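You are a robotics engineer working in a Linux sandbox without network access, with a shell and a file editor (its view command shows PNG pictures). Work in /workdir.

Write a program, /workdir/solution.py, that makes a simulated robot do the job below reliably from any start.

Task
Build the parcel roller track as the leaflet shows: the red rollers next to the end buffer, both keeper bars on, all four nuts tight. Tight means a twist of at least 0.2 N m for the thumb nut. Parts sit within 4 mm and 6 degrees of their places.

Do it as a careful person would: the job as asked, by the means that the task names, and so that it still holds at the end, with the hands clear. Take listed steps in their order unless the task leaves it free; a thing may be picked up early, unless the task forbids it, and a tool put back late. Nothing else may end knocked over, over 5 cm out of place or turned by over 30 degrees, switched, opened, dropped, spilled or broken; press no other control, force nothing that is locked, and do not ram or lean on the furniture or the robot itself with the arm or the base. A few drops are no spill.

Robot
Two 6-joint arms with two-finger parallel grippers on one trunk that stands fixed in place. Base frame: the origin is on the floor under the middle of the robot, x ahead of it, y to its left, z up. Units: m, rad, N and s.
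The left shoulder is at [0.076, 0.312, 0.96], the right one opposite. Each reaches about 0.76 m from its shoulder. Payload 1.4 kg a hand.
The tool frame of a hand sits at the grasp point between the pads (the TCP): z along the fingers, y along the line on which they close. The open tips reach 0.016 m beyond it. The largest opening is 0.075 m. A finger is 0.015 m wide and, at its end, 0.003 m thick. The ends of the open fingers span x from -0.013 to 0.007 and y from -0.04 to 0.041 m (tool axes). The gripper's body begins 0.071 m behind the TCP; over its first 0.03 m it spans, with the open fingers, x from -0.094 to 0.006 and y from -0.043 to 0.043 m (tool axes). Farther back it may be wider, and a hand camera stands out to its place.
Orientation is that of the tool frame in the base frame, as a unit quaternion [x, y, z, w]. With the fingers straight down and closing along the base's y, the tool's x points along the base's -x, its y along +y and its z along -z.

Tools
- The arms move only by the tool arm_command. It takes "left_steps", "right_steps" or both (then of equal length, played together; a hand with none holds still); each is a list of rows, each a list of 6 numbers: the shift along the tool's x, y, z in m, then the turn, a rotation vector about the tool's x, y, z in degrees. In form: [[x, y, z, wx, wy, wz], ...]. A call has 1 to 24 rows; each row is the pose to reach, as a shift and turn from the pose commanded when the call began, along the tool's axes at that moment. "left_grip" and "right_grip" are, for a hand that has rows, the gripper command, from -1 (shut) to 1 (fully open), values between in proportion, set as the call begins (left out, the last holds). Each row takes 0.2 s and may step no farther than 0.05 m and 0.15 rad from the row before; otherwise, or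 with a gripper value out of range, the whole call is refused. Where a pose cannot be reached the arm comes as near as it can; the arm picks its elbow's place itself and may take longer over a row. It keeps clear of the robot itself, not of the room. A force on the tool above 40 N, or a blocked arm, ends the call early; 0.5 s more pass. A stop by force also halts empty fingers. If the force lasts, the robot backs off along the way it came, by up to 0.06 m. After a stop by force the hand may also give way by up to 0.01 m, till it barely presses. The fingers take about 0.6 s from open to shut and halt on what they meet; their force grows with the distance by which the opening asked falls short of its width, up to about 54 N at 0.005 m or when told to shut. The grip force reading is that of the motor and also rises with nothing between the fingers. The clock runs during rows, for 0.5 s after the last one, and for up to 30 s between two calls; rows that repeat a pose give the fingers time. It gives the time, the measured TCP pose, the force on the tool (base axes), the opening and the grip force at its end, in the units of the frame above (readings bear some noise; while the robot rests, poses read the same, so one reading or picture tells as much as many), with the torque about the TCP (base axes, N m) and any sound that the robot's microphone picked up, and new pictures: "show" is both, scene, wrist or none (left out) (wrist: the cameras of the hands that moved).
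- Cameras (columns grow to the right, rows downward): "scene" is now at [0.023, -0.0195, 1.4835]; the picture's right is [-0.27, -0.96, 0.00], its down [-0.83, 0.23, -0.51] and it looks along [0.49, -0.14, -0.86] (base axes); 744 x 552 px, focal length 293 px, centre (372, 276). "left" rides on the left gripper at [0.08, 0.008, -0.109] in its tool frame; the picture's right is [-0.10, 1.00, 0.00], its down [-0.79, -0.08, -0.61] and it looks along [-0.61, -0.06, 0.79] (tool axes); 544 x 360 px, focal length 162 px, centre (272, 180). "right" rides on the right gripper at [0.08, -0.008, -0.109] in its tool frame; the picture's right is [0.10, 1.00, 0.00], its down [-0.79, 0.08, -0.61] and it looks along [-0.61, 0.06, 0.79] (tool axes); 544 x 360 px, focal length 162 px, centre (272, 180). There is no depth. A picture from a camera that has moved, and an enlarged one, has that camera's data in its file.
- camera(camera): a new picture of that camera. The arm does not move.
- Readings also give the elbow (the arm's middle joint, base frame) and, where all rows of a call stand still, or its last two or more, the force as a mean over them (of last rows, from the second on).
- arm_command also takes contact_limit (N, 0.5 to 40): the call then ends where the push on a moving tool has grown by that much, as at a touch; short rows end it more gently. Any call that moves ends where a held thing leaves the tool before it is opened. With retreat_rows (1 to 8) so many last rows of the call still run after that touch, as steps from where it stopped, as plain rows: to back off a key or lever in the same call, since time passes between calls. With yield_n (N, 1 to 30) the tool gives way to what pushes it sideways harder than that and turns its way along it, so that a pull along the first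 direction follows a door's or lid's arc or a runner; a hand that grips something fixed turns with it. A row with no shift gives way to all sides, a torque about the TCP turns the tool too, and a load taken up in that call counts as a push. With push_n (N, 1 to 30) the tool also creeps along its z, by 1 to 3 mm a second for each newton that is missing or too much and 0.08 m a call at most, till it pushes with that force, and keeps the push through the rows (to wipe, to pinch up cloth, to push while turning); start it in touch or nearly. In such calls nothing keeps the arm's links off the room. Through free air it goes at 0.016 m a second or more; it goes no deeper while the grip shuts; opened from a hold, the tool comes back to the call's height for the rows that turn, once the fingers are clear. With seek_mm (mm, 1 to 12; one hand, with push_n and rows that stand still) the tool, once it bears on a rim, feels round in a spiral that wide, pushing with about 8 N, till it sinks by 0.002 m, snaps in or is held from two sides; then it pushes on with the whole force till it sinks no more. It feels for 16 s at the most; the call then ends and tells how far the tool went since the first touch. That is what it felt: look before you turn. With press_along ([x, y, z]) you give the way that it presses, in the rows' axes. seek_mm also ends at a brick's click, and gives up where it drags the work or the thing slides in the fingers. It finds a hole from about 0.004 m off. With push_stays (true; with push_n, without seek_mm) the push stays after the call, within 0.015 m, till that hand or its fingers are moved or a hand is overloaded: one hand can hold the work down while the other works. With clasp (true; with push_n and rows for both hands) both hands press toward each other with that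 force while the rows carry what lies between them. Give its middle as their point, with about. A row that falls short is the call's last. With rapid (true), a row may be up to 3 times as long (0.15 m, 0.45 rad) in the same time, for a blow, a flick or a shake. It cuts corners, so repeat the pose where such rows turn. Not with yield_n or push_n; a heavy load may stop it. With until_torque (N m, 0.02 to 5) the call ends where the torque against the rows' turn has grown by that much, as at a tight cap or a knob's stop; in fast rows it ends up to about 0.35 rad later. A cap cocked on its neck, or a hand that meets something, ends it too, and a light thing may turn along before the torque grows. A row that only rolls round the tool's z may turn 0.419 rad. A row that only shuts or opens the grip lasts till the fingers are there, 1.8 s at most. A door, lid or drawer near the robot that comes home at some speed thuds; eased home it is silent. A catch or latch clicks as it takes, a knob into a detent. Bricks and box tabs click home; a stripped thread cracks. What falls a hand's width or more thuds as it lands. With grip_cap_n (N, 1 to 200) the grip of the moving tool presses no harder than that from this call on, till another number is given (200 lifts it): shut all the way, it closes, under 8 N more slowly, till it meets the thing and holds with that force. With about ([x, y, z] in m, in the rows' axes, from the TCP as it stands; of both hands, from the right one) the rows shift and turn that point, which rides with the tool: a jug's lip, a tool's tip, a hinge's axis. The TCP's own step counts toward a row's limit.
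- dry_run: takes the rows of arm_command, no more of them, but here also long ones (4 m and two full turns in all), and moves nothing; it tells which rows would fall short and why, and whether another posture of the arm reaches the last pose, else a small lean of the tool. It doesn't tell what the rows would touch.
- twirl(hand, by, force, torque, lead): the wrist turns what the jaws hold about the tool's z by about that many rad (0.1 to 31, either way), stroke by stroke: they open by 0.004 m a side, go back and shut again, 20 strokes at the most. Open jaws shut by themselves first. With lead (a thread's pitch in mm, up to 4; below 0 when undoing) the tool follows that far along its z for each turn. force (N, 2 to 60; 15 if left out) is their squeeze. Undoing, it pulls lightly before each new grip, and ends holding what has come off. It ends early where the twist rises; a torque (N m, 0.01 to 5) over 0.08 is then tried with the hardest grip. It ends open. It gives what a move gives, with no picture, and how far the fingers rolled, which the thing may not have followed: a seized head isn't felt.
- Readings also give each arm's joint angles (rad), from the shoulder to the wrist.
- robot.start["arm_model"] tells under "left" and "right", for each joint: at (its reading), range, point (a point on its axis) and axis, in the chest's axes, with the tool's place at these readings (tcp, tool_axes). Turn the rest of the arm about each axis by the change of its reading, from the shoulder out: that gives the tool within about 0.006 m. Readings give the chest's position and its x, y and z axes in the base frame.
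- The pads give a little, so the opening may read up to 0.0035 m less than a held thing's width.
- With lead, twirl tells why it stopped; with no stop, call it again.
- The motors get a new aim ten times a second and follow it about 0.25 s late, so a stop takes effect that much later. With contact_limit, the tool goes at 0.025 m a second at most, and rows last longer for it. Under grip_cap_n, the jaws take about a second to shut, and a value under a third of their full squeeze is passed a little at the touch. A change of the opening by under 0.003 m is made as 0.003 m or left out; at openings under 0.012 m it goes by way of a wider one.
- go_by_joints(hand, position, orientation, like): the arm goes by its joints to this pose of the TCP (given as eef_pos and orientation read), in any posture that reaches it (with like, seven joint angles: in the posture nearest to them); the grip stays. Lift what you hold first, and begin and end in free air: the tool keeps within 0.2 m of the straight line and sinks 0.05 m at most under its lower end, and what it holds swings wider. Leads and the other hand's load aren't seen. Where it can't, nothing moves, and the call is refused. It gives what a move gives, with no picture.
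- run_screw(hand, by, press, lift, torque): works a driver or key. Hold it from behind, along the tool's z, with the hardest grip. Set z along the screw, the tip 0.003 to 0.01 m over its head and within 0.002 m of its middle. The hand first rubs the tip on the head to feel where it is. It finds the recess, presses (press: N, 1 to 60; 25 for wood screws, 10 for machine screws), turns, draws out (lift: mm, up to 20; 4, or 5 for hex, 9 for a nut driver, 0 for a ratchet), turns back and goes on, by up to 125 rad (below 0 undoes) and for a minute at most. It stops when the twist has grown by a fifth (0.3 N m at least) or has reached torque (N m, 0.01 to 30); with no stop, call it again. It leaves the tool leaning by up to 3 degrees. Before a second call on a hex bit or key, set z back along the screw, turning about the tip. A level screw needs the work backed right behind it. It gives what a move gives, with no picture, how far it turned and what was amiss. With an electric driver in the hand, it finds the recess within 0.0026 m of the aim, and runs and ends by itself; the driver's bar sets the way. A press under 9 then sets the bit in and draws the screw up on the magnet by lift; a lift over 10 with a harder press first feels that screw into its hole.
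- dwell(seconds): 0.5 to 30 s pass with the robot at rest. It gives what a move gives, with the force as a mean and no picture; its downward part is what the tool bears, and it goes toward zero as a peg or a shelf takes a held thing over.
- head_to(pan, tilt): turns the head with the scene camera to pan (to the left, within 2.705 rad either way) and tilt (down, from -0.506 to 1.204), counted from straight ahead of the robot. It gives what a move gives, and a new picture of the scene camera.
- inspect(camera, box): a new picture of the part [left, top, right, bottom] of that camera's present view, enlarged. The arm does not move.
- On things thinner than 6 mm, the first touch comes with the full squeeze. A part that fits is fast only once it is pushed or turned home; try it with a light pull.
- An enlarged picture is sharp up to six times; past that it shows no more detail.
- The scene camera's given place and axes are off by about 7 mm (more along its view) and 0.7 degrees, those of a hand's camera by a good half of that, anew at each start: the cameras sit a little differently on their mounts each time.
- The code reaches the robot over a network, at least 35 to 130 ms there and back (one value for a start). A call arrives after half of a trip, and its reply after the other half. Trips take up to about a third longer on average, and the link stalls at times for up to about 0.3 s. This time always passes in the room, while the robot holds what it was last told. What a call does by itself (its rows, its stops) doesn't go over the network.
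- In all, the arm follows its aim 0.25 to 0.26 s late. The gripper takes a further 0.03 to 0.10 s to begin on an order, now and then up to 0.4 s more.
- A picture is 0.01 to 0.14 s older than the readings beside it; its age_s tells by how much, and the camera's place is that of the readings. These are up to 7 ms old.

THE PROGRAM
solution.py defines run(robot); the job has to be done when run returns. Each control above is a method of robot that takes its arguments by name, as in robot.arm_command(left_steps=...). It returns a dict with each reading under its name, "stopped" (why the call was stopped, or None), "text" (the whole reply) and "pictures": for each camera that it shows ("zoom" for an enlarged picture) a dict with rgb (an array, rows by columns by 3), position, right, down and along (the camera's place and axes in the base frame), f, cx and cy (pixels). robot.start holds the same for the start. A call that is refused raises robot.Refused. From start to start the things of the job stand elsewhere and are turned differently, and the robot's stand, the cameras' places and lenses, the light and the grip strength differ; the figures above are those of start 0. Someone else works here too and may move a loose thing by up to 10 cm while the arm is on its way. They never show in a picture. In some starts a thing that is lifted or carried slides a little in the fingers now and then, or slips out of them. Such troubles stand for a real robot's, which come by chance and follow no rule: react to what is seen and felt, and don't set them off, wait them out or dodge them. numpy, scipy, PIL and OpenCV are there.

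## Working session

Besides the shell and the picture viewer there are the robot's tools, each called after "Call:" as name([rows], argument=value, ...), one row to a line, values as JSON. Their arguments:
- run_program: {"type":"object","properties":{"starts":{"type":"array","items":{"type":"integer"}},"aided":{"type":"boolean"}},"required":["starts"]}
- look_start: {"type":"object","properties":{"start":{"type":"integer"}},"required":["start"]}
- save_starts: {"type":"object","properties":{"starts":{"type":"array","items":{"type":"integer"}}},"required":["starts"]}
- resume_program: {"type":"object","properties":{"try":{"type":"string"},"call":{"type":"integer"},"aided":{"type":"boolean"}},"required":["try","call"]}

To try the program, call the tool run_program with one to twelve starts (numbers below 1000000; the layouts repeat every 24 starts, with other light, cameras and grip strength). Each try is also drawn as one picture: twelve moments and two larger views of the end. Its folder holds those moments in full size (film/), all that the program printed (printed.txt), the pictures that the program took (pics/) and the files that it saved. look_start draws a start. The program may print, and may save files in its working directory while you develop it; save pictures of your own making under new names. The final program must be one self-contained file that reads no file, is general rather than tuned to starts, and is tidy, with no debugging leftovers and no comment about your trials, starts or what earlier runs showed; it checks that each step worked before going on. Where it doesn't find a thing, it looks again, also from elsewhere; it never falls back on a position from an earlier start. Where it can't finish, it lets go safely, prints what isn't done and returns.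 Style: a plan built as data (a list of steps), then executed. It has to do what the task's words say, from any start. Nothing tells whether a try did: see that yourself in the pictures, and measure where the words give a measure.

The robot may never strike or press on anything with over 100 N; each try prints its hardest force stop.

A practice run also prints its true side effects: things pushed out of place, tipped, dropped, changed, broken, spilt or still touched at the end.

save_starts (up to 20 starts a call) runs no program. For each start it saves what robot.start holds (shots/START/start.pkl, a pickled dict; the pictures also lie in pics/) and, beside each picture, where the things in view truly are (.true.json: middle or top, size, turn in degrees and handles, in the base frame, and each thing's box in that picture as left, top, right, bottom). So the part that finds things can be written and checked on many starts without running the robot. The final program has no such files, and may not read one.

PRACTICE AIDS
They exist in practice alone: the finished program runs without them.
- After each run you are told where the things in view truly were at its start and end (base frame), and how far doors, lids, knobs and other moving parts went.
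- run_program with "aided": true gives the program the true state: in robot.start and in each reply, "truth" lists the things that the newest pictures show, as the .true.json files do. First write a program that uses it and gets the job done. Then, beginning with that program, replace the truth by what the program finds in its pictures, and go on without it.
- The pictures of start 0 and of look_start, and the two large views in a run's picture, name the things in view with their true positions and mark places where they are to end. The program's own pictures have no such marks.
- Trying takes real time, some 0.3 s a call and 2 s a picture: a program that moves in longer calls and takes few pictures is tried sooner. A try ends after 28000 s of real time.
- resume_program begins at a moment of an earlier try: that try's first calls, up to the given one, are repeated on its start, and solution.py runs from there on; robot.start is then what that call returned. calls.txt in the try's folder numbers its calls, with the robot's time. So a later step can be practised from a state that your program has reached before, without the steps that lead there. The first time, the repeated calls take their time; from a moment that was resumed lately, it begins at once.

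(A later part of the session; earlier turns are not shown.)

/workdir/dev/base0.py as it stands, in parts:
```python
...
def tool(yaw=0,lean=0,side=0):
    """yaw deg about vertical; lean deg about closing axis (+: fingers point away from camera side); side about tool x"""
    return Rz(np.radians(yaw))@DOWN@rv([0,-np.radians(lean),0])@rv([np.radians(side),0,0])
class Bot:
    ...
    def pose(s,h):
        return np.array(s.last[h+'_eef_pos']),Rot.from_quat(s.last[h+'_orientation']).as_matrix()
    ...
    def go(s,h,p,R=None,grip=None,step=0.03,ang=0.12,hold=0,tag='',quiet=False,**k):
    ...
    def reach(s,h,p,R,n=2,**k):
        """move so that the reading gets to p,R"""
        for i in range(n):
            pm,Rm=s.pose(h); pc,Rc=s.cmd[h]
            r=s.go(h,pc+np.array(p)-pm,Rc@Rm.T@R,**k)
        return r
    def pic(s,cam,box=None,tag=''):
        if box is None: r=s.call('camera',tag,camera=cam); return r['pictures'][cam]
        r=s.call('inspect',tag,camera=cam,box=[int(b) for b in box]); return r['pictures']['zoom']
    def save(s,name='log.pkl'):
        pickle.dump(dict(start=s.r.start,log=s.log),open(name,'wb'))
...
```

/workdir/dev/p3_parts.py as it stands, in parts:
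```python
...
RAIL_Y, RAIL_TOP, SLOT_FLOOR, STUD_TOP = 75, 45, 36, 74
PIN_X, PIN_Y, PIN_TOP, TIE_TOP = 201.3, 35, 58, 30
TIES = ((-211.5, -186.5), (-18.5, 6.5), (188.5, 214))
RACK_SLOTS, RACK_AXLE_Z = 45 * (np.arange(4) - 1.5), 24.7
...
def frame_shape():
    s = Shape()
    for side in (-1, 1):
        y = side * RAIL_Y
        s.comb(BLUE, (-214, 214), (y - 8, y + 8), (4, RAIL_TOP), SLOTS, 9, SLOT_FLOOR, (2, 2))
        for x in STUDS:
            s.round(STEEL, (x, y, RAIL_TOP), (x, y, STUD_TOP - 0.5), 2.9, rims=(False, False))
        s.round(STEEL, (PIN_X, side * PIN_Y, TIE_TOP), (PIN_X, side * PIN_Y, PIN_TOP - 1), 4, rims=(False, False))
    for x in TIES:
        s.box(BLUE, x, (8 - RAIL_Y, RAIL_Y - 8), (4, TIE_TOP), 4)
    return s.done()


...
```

View /tmp/m.png

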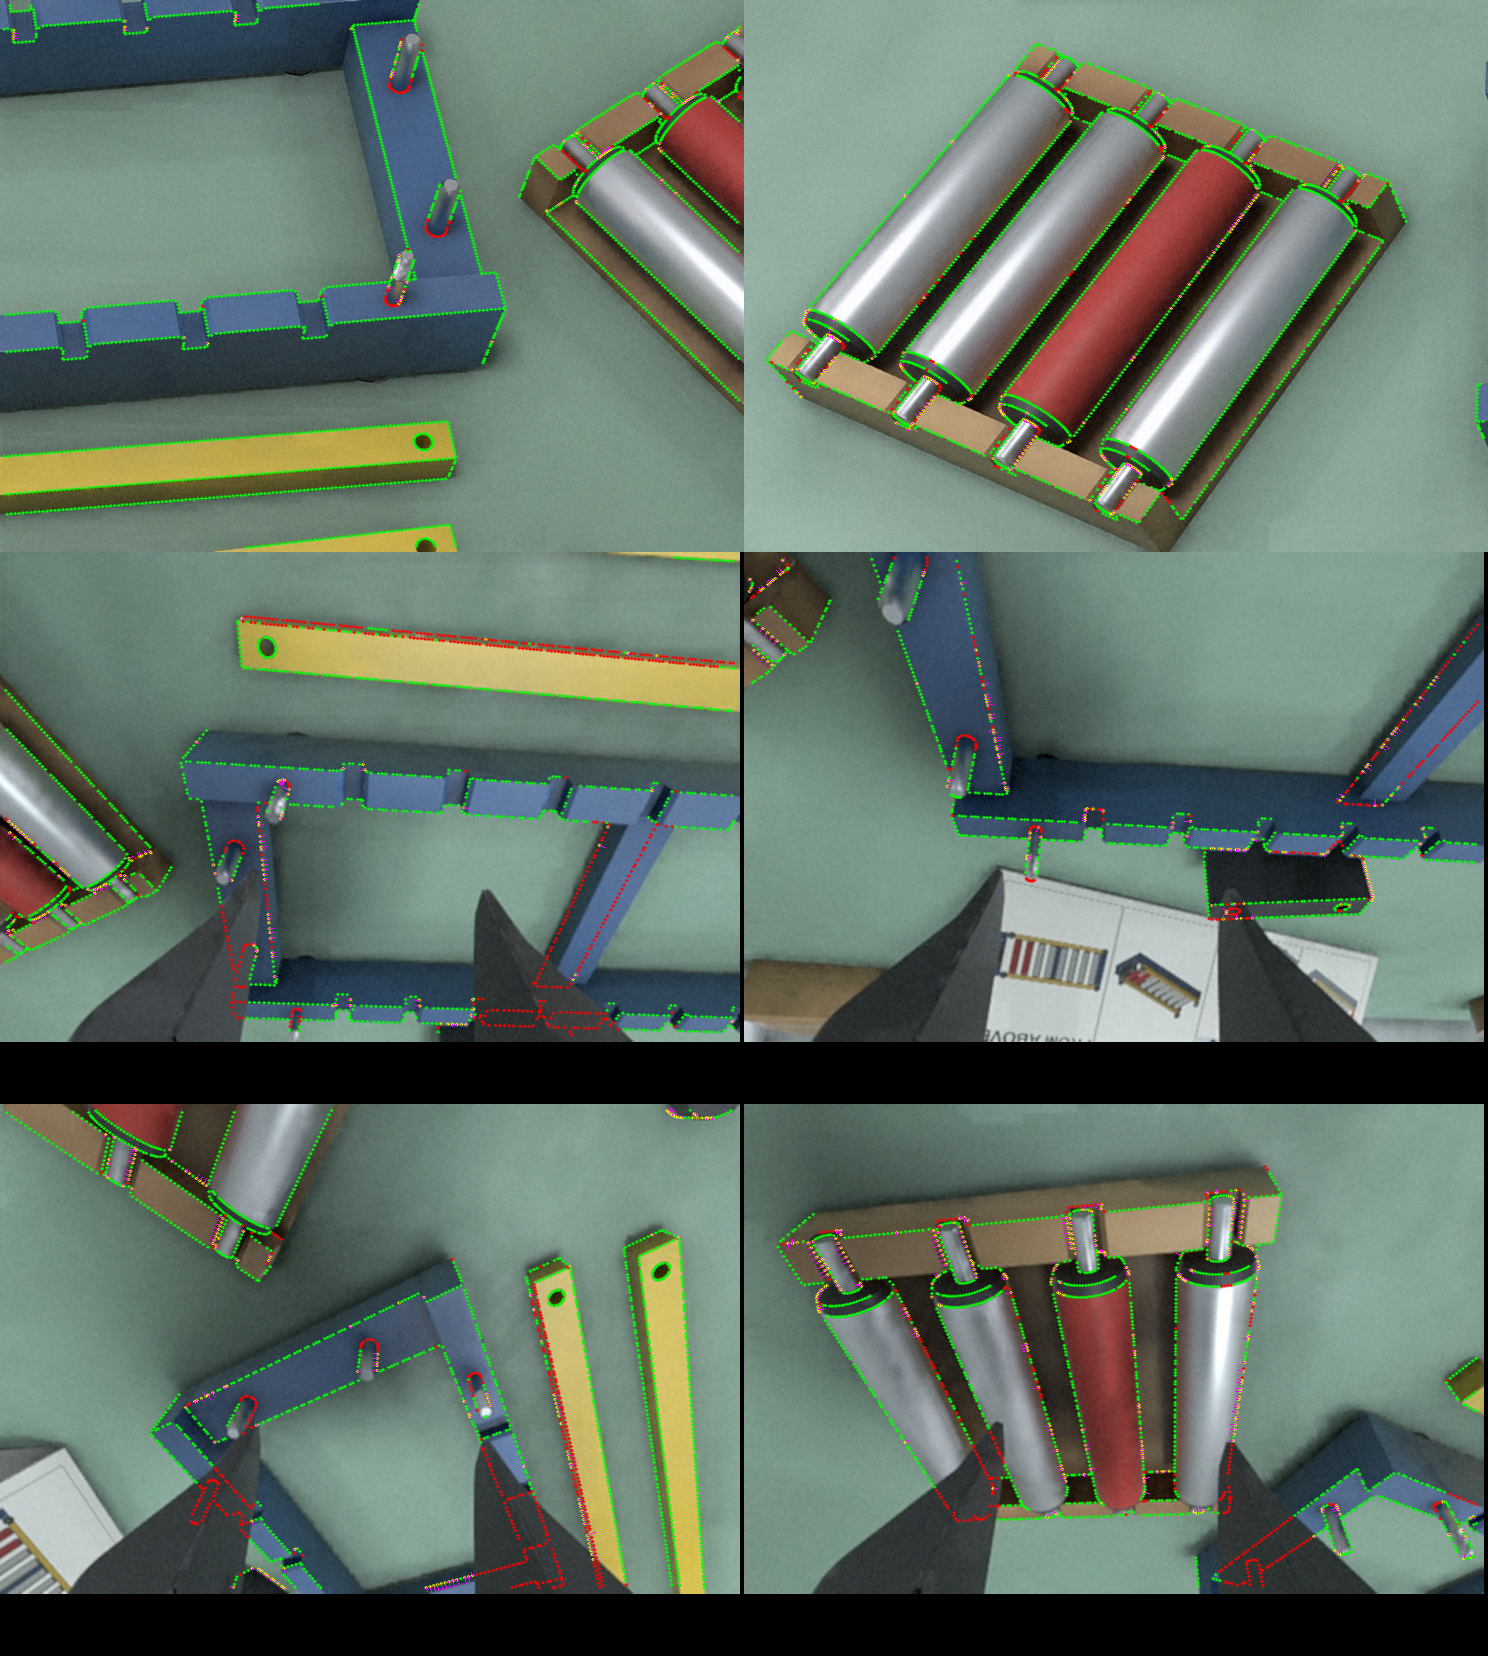

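```bash
cd /workdir/dev; python3 - <<'EOF'
s=open('p3_parts.py').read()
s=s.replace("TIES = ((-211.5, -186.5), (-18.5, 6.5), (188.5, 214))","TIES = ((-214, -189, 18), (-26.5, -1.5, 18), (188.5, 214, TIE_TOP))")
s=s.replace("""    for x in TIES:
        s.box(BLUE, x, (8 - RAIL_Y, RAIL_Y - 8), (4, TIE_TOP), 4)""","""    for *x, top in TIES:
        s.box(BLUE, x, (8 - RAIL_Y, RAIL_Y - 8), (4, top), 4)""")
open('p3_parts.py','w').write(s)
EOF
cat > e3.py <<'EOF'
def run(robot):
    b=Bot(robot)
    try:
        h='right'
        b.go(h,[0.53,-0.263,0.87],tool(0,20),grip=0.3,tag='over')
        b.reach(h,[0.534,-0.263,0.765],tool(0,20),tag='down'); b.pic(h)
        b.go(h,b.cmd[h][0],grip=-1,hold=4,tag='grip')
        for k in range(8):
            b.go(h,b.cmd[h][0]+[0,0,0.008],hold=2,tag='lift')
        b.pic(h); b.pic('scene')
        b.go(h,b.cmd[h][0]+[0,0,-0.064],hold=2,step=0.008,tag='lower')
        p,R=b.pose(h)
        for k in range(10):
            b.reach(h,p+[-0.004*(k+1),0,0],R,n=1,hold=2,tag='pull')
        b.pic(h); b.pic('scene')
        b.go(h,*b.pose(h),tag='relax')
        b.go(h,b.cmd[h][0],grip=0.3,hold=4,tag='open')
        b.go(h,b.cmd[h][0]+[-0.03,0,0.1],tag='up')
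    finally:
        b.save()
EOF
cat base0.py e3.py > ../solution.py
```

```text
(no output)
```

Call:
run_program(starts=[2], aided=true)

```text
start 2: the program ran to its end; ended at 35 s after 31 calls; force stops 0; side effects: none; picture: runs/006_start2/film.png
truly, at the start (base frame, m): steel roller middle [0.58, 0.366, 0.765], turned -120.0 degrees; steel roller middle [0.558, 0.327, 0.765], turned -120.0 degrees; steel roller middle [0.513, 0.249, 0.765], turned -120.0 degrees; steel roller middle [0.467, -0.366, 0.765], turned -60.0 degrees; steel roller middle [0.512, -0.444, 0.765], turned -60.0 degrees; steel roller middle [0.534, -0.483, 0.765], turned -60.0 degrees; brake roller middle [0.535, 0.288, 0.765], turned -120.0 degrees; brake roller middle [0.49, -0.405, 0.765], turned -60.0 degrees; keeper bar middle [0.367, -0.047, 0.748], turned -89.0 degrees; keeper bar middle [0.417, -0.056, 0.748], turned -91.0 degrees; end buffer middle [0.674, -0.075, 0.765], turned -170.0 degrees; thumb nut middle [0.363, 0.191, 0.749], turned 156.0 degrees; thumb nut middle [0.362, 0.27, 0.749], turned 88.0 degrees; thumb nut middle [0.348, -0.295, 0.749], turned 71.0 degrees; thumb nut middle [0.35, -0.393, 0.749], turned -159.0 degrees; track frame middle [0.535, -0.062, 0.777], turned -90.0 degrees
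truly, at the end (base frame, m): steel roller middle [0.58, 0.366, 0.765], turned -120.0 degrees; steel roller middle [0.558, 0.327, 0.765], turned -120.0 degrees; steel roller middle [0.513, 0.249, 0.765], turned -120.0 degrees; steel roller middle [0.467, -0.366, 0.765], turned -60.0 degrees; steel roller middle [0.512, -0.444, 0.765], turned -60.0 degrees; steel roller middle [0.534, -0.483, 0.765], turned -60.0 degrees; brake roller middle [0.535, 0.288, 0.765], turned -120.0 degrees; brake roller middle [0.49, -0.405, 0.765], turned -60.0 degrees; keeper bar middle [0.367, -0.047, 0.748], turned -89.0 degrees; keeper bar middle [0.405, -0.055, 0.748], turned -95.0 degrees; end buffer middle [0.674, -0.075, 0.765], turned -170.0 degrees; thumb nut middle [0.363, 0.191, 0.749], turned 156.0 degrees; thumb nut middle [0.362, 0.27, 0.749], turned 88.0 degrees; thumb nut middle [0.348, -0.295, 0.749], turned 71.0 degrees; thumb nut middle [0.35, -0.393, 0.749], turned -159.0 degrees; roller rest middle [0.5, -0.424, 0.754], turned -60.0 degrees
1.0 pull right p=[ 0.5107 -0.2663  0.7616] err_mm=[-11.6  -3.1  -2.1] err_deg=[-0.78  2.66 -1.53] F=[0.7, 2.7, -0.5] T=[-0.63, 0.27, -0.34] open=0.0258 ff=53.1 q=[0.08  0.824 1.55  0.485 1.609 0.089] stop=None
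22.2 pull right p=[ 0.5102 -0.2658  0.7613] err_mm=[-0.8 -2.1 -2.6] err_deg=[-0.66  0.22 -1.51] F=[2.9, 2.4, -2.2] T=[-0.6, 0.25, -0.28] open=0.0258 ff=53.3 q=[0.082 0.81  1.583 0.449 1.611 0.091] stop=None
23.4 pull right p=[ 0.5097 -0.2655  0.7611] err_mm=[13.5 -0.8 -3.3] err_deg=[-0.53 -2.68 -1.49] F=[2.8, 0.4, -5.0] T=[-0.37, -0.02, -0.19] open=0.0258 ff=52.9 q=[0.082 0.801 1.599 0.431 1.613 0.091] stop=None
24.5 pull right p=[ 0.5025 -0.2664  0.7609] err_mm=[24.6 -0.4 -4.2] err_deg=[-0.47 -5.24 -1.94] F=[6.3, 2.2, -5.4] T=[-0.45, 0.1, -0.31] open=0.0258 ff=52.8 q=[0.082 0.785 1.63  0.424 1.616 0.099] stop=None
25.7 pull right p=[ 0.4944 -0.2681  0.7615] err_mm=[31.6 -1.7 -4.5] err_deg=[-0.57 -7.22 -3.21] F=[9.2, 4.8, -9.6] T=[-0.64, -0.27, -0.79] open=0.0258 ff=52.6 q=[0.08  0.764 1.665 0.421 1.62  0.108] stop=None
26.9 pull right p=[ 0.491  -0.2668  0.761 ] err_mm=[39.2 -1.7 -5.3] err_deg=[-0.69 -8.75 -4.37] F=[6.1, 3.1, -6.3] T=[-0.34, -0.1, -0.71] open=0.026 ff=53.2 q=[0.084 0.761 1.672 0.424 1.62  0.112] stop=None
28.0 pull right p=[ 0.4817 -0.2671  0.7615] err_mm=[41.5 -2.  -5.6] err_deg=[-0.94 -9.34 -5.76] F=[7.3, 2.3, -6.3] T=[-0.35, -0.22, -0.92] open=0.026 ff=53.2 q=[0.086 0.744 1.702 0.428 1.62  0.119] stop=None
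29.2 pull right p=[ 0.4755 -0.2673  0.7615] err_mm=[41.6 -2.5 -5.9] err_deg=[-1.11 -9.36 -7.15] F=[7.4, 2.5, -4.9] T=[-0.26, -0.03, -1.02] open=0.0262 ff=52.8 q=[0.086 0.733 1.721 0.431 1.618 0.119] stop=None
30.5 pull right p=[ 0.4717 -0.2672  0.7617] err_mm=[41.9 -2.9 -6. ] err_deg=[-1.3  -8.91 -8.31] F=[7.6, 1.2, -4.9] T=[-0.13, -0.04, -1.24] open=0.0265 ff=53.2 q=[0.086 0.724 1.735 0.431 1.616 0.115] stop=None
31.6 relax right p=[ 0.4746 -0.2684  0.7617] err_mm=[ 2.9 -1.2  0. ] err_deg=[ 0.01 -1.07 -2.07] F=[3.0, 1.9, -2.4] T=[-0.27, -0.07, -0.29] open=0.026 ff=53.0 q=[0.084 0.723 1.742 0.414 1.627 0.147] stop=None
33.4 open right p=[ 0.4733 -0.2691  0.7614] err_mm=[ 1.6 -1.9 -0.3] err_deg=[-0.12 -0.59 -0.93] F=[0.6, -1.3, -0.1] T=[-0.03, -0.06, -0.07] open=0.0489 ff=0.0 q=[0.084 0.723 1.742 0.419 1.623 0.126] stop=None
34.7 up right p=[ 0.4399 -0.2672  0.8586] err_mm=[-1.8  0.  -3.1] err_deg=[-0.32  0.23 -0.16] F=[-0.1, -0.5, -2.2] T=[-0.01, -0.04, 0.03] open=0.0489 ff=0.1 q=[0.094 0.44  1.763 0.695 1.623 0.124] stop=None
```

```bash
cd /workdir; ls; ls dev runs; wc -l dev/*.py; cat dev/p1_geom.py dev/p2_shape.py
```

```text
dev
pics
runs
shots
solution.py
start0
dev:
an1.pkl
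an1.py
an2.py
base0.py
cal1.py
cal2.pkl
cal2.py
cal3.py
col.py
e1.py
e2.py
e3.py
kin0.py
lib.py
models0.py
mont.py
p1_geom.py
p2_shape.py
p3_parts.py
p4_see.py
p5_arm.py

runs:
002_start0
003_start2
004_start2
005_start2
006_start2
   22 dev/an1.py
   18 dev/an2.py
   60 dev/base0.py
   22 dev/cal1.py
   61 dev/cal2.py
   38 dev/cal3.py
   27 dev/col.py
   23 dev/e1.py
   34 dev/e2.py
   20 dev/e3.py
   30 dev/kin0.py
   24 dev/lib.py
   42 dev/models0.py
   16 dev/mont.py
   68 dev/p1_geom.py
  147 dev/p2_shape.py
   68 dev/p3_parts.py
  206 dev/p4_see.py
   32 dev/p5_arm.py
  958 total
import cv2
import numpy as np
from scipy.spatial.transform import Rotation

MM = 0.001
DEG = np.pi / 180
EX, EY, EZ = np.eye(3)
HANDS = ("left", "right")


# ---------------------------------------------------------------- rigid motions (4 x 4 matrices)

def unit(v):
    v = np.asarray(v, float)
    return v / np.maximum(np.linalg.norm(v, axis=-1, keepdims=True), 1e-12)


def turn(rotvec):
    return Rotation.from_rotvec(rotvec).as_matrix()


def turn_of(R):
    return Rotation.from_matrix(R[:3, :3]).as_rotvec()


def pose(p=(0, 0, 0), R=np.eye(3)):
    T = np.eye(4)
    T[:3, :3], T[:3, 3] = R[:3, :3], p
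    return T


def flat_pose(p, yaw):
    return pose(p, turn(EZ * yaw))


def inv(T):
    return pose(-T[:3, :3].T @ T[:3, 3], T[:3, :3].T)


def apply(T, points):
    return np.asarray(points, float) @ T[:3, :3].T + T[:3, 3]


def shifted(T, shift):
    return pose(T[:3, 3] + shift, T)


def nudged(T, step):
    """T shifted by step[:3] and turned about its own origin by step[3:], both in the outer axes."""
    return pose(T[:3, 3] + step[:3], turn(step[3:]) @ T[:3, :3])


def gap(A, B):
    """The step that takes pose A to pose B."""
    return np.r_[B[:3, 3] - A[:3, 3], turn_of(B[:3, :3] @ A[:3, :3].T)]


def yaw_of(T):
    return np.arctan2(T[1, 0], T[0, 0])


def wrap(angle, period=2 * np.pi):
    return (angle + period / 2) % period - period / 2


def length(v):
    return float(np.linalg.norm(v))


# ---------------------------------------------------------------- shapes

TABLE, BLUE, YELLOW, WOOD, RED, STEEL, BLACK, HOLE, HAND = range(9)


class Shape:
    """A rigid thing made of convex blocks and round pieces, with points along its edges (sizes given in mm)."""

    SPACING = 1.5 * MM
    FACES = 10

    def __init__(self):
        self.planes, self.block_colours, self.rounds, self.holes = [], [], [], []
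        self.points, self.tangents, self.corners = [], [], []

    def line(self, a, b):
        n = max(1, int(length(b - a) / self.SPACING))
        self.points.append(a + np.outer((np.arange(n) + 0.5) / n, b - a))
        self.tangents.append(np.tile(unit(b - a), (n, 1)))

    def circle(self, centre, axis, radius):
        e1 = unit(np.cross(axis, EX if abs(axis[0]) < 0.9 else EY))
        e2 = np.cross(axis, e1)
        a = np.linspace(0, 2 * np.pi, max(24, int(radius * 2 * np.pi / MM)), endpoint=False)[:, None]
        self.points.append(centre + radius * (np.cos(a) * e1 + np.sin(a) * e2))
        self.tangents.append(np.cos(a) * e2 - np.sin(a) * e1)

    def block(self, colour, near, far, edges_above=-np.inf):
        """The convex body between two matching polygons; edges that lie wholly below edges_above are not used."""
        near, far = np.array(near, float) * MM, np.array(far, float) * MM
        n, middle = len(near), (near.mean(0) + far.mean(0)) / 2
        faces = [near[:3], far[:3]] + [np.array([near[i], near[(i + 1) % n], far[i]]) for i in range(n)]
        planes = []
        for a, b, c in faces:
            normal = unit(np.cross(b - a, c - a))
            normal *= np.sign(normal @ (a - middle))
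            planes.append(np.r_[normal, normal @ a])
        self.planes.append(planes + planes[:1] * (self.FACES - len(planes)))
        self.block_colours.append(colour)
        self.corners += [near, far]
        for i in range(n):
            for a, b in ((near[i], near[i - 1]), (far[i], far[i - 1]), (near[i], far[i])):
                if max(a[2], b[2]) > edges_above * MM:
                    self.line(a, b)

    def wall(self, colour, outline, y, edges_above=-np.inf):
        """An outline in x and z, drawn out from y[0] to y[1]."""
        self.block(colour, *([(x, side, z) for x, z in outline] for side in y), edges_above)

    def box(self, colour, x, y, z, edges_above=-np.inf):
        self.wall(colour, [(x[0], z[0]), (x[1], z[0]), (x[1], z[1]), (x[0], z[1])], y, edges_above)

    def round(self, colour, a, b, radius, end_radius=None, rims=(True, True)):
        a, b = np.array(a, float) * MM, np.array(b, float) * MM
        radii = radius * MM, (end_radius or radius) * MM
        self.rounds.append((a, b, *radii, colour))
        self.corners += [np.array([p + s * max(radii) for p in (a, b) for s in (-1, 1)])]
        for centre, r, wanted in zip((a, b), radii, rims):
            if wanted:
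                self.circle(centre, unit(b - a), r)

    def hole(self, centre, radius):
        """The mouth of a hole along z."""
        self.holes.append((np.array(centre, float) * MM, radius * MM))
        self.circle(self.holes[-1][0], EZ, radius * MM)

    def done(self):
        self.planes = np.array(self.planes).reshape(-1, self.FACES, 4)
        self.block_colours = np.array(self.block_colours, int)
        self.points, self.tangents = np.vstack(self.points), np.vstack(self.tangents)
        corners = np.vstack(self.corners)
        self.low, self.high = corners.min(0), corners.max(0)
        return self

    def edges(self, eye):
        """Points and tangents of all edges, with the outlines of the round pieces as seen from eye."""
        points, tangents = [self.points], [self.tangents]
        for a, b, r0, r1, _ in self.rounds:
            axis = unit(b - a)
            out = eye - a - axis * ((eye - a) @ axis)
            along = (eye - a) @ axis / length(b - a)
            cos = (r0 + (r1 - r0) * along) / max(length(out), 1e-9)
            n = int(length(b - a) / self.SPACING)
            if abs(cos) < 1 and n:
                for side in (-1, 1):
                    radial = unit(out) * cos + side * np.cross(axis, unit(out)) * np.sqrt(1 - cos ** 2)
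                    p, q = a + r0 * radial, b + r1 * radial
                    points.append(p + np.outer((np.arange(n) + 0.5) / n, q - p))
                    tangents.append(np.tile(unit(q - p), (n, 1)))
        return np.vstack(points), np.vstack(tangents)

    def cast(self, eye, rays):
        """Where the rays from eye first meet the shape: distance, colour and normal."""
        depth, colour, normal = np.full(len(rays), np.inf), np.zeros(len(rays), int), np.zeros((len(rays), 3))
        safe = np.where(np.abs(rays) < 1e-9, 1e-9, rays)
        t0, t1 = (self.low - eye) / safe, (self.high - eye) / safe
        near = np.flatnonzero(np.maximum(np.minimum(t0, t1).max(1), 0) <= np.maximum(t0, t1).min(1) + 1e-6)
        if not len(near):
            return depth, colour, normal
        d, rows = rays[near], np.arange(len(near))

        def keep(t, c, n):
            better = t < depth[near]
            i = near[better]
            depth[i], colour[i], normal[i] = t[better], np.broadcast_to(c, t.shape)[better], n[better]

        if len(self.planes):
            normals = self.planes[..., :3].transpose(1, 0, 2)
            room = (self.planes[..., 3] - self.planes[..., :3] @ eye).T[:, None, :].astype(np.float32)
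            speed = (d @ normals.transpose(0, 2, 1)).astype(np.float32)
            t = room / np.where(np.abs(speed) < 1e-9, 1e-9, speed)
            entries = np.where(speed <= -1e-9, t, -np.inf)
            enter, leave = entries.max(0), np.where(speed > -1e-9, t, np.inf).min(0)
            enter = np.where((enter < leave) & (enter > 0), enter, np.inf)
            block = enter.argmin(1)
            keep(enter[rows, block], self.block_colours[block], normals[entries[:, rows, block].argmax(0), block])
        for a, b, r0, r1, c in self.rounds:
            axis, size, o = unit(b - a), length(b - a), eye - a
            slope, oa, da = (r1 - r0) / size, o @ axis, d @ axis
            oc, dc, r = o - oa * axis, d - np.outer(da, axis), r0 + slope * oa
            qa, qb, qc = (dc ** 2).sum(1) - (slope * da) ** 2, dc @ oc - r * slope * da, oc @ oc - r ** 2
            disc = qb ** 2 - qa * qc
            t = (-qb - np.sqrt(np.maximum(disc, 0))) / np.where(np.abs(qa) < 1e-12, 1e-12, qa)
            h = oa + t * da
            keep(np.where((disc > 0) & (t > 0) & (h >= 0) & (h <= size), t, np.inf), c,
                 unit(unit(oc + t[:, None] * dc) - slope * axis))
            if not 0 <= oa <= size:
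                level, radius, facing = (0, r0, -axis) if oa < 0 else (size, r1, axis)
                t = (level - oa) / np.where(np.abs(da) < 1e-9, 1e-9, da)
                inside = np.linalg.norm(oc + t[:, None] * dc, axis=1) < radius
                keep(np.where(inside & (t > 0), t, np.inf), c, np.tile(facing, (len(d), 1)))
        hit = near[np.isfinite(depth[near])]
        for centre, radius in self.holes:
            spot = eye + rays[hit] * depth[hit, None] - centre
            colour[hit[(np.hypot(spot[:, 0], spot[:, 1]) < radius) & (np.abs(spot[:, 2]) < 0.2 * MM)]] = HOLE
        return depth, colour, normal

    def comb(self, colour, x, y, z, slots, slot_width, slot_floor, bevel):
        """A rail along x with bevelled slots across its top."""
        self.box(colour, x, y, (z[0], slot_floor), z[0])
        ends = [x[0]] + [s + side * slot_width / 2 for s in slots for side in (-1, 1)] + [x[1]]
        for a, b in zip(ends[::2], ends[1::2]):
            rise = [(b, z[1])] if b == x[1] else [(b, z[1] - bevel[1]), (b - bevel[0], z[1])]
            fall = [(a, z[1])] if a == x[0] else [(a + bevel[0], z[1]), (a, z[1] - bevel[1])]
            self.wall(colour, [(a, slot_floor), (b, slot_floor)] + rise + fall, y, slot_floor)
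```

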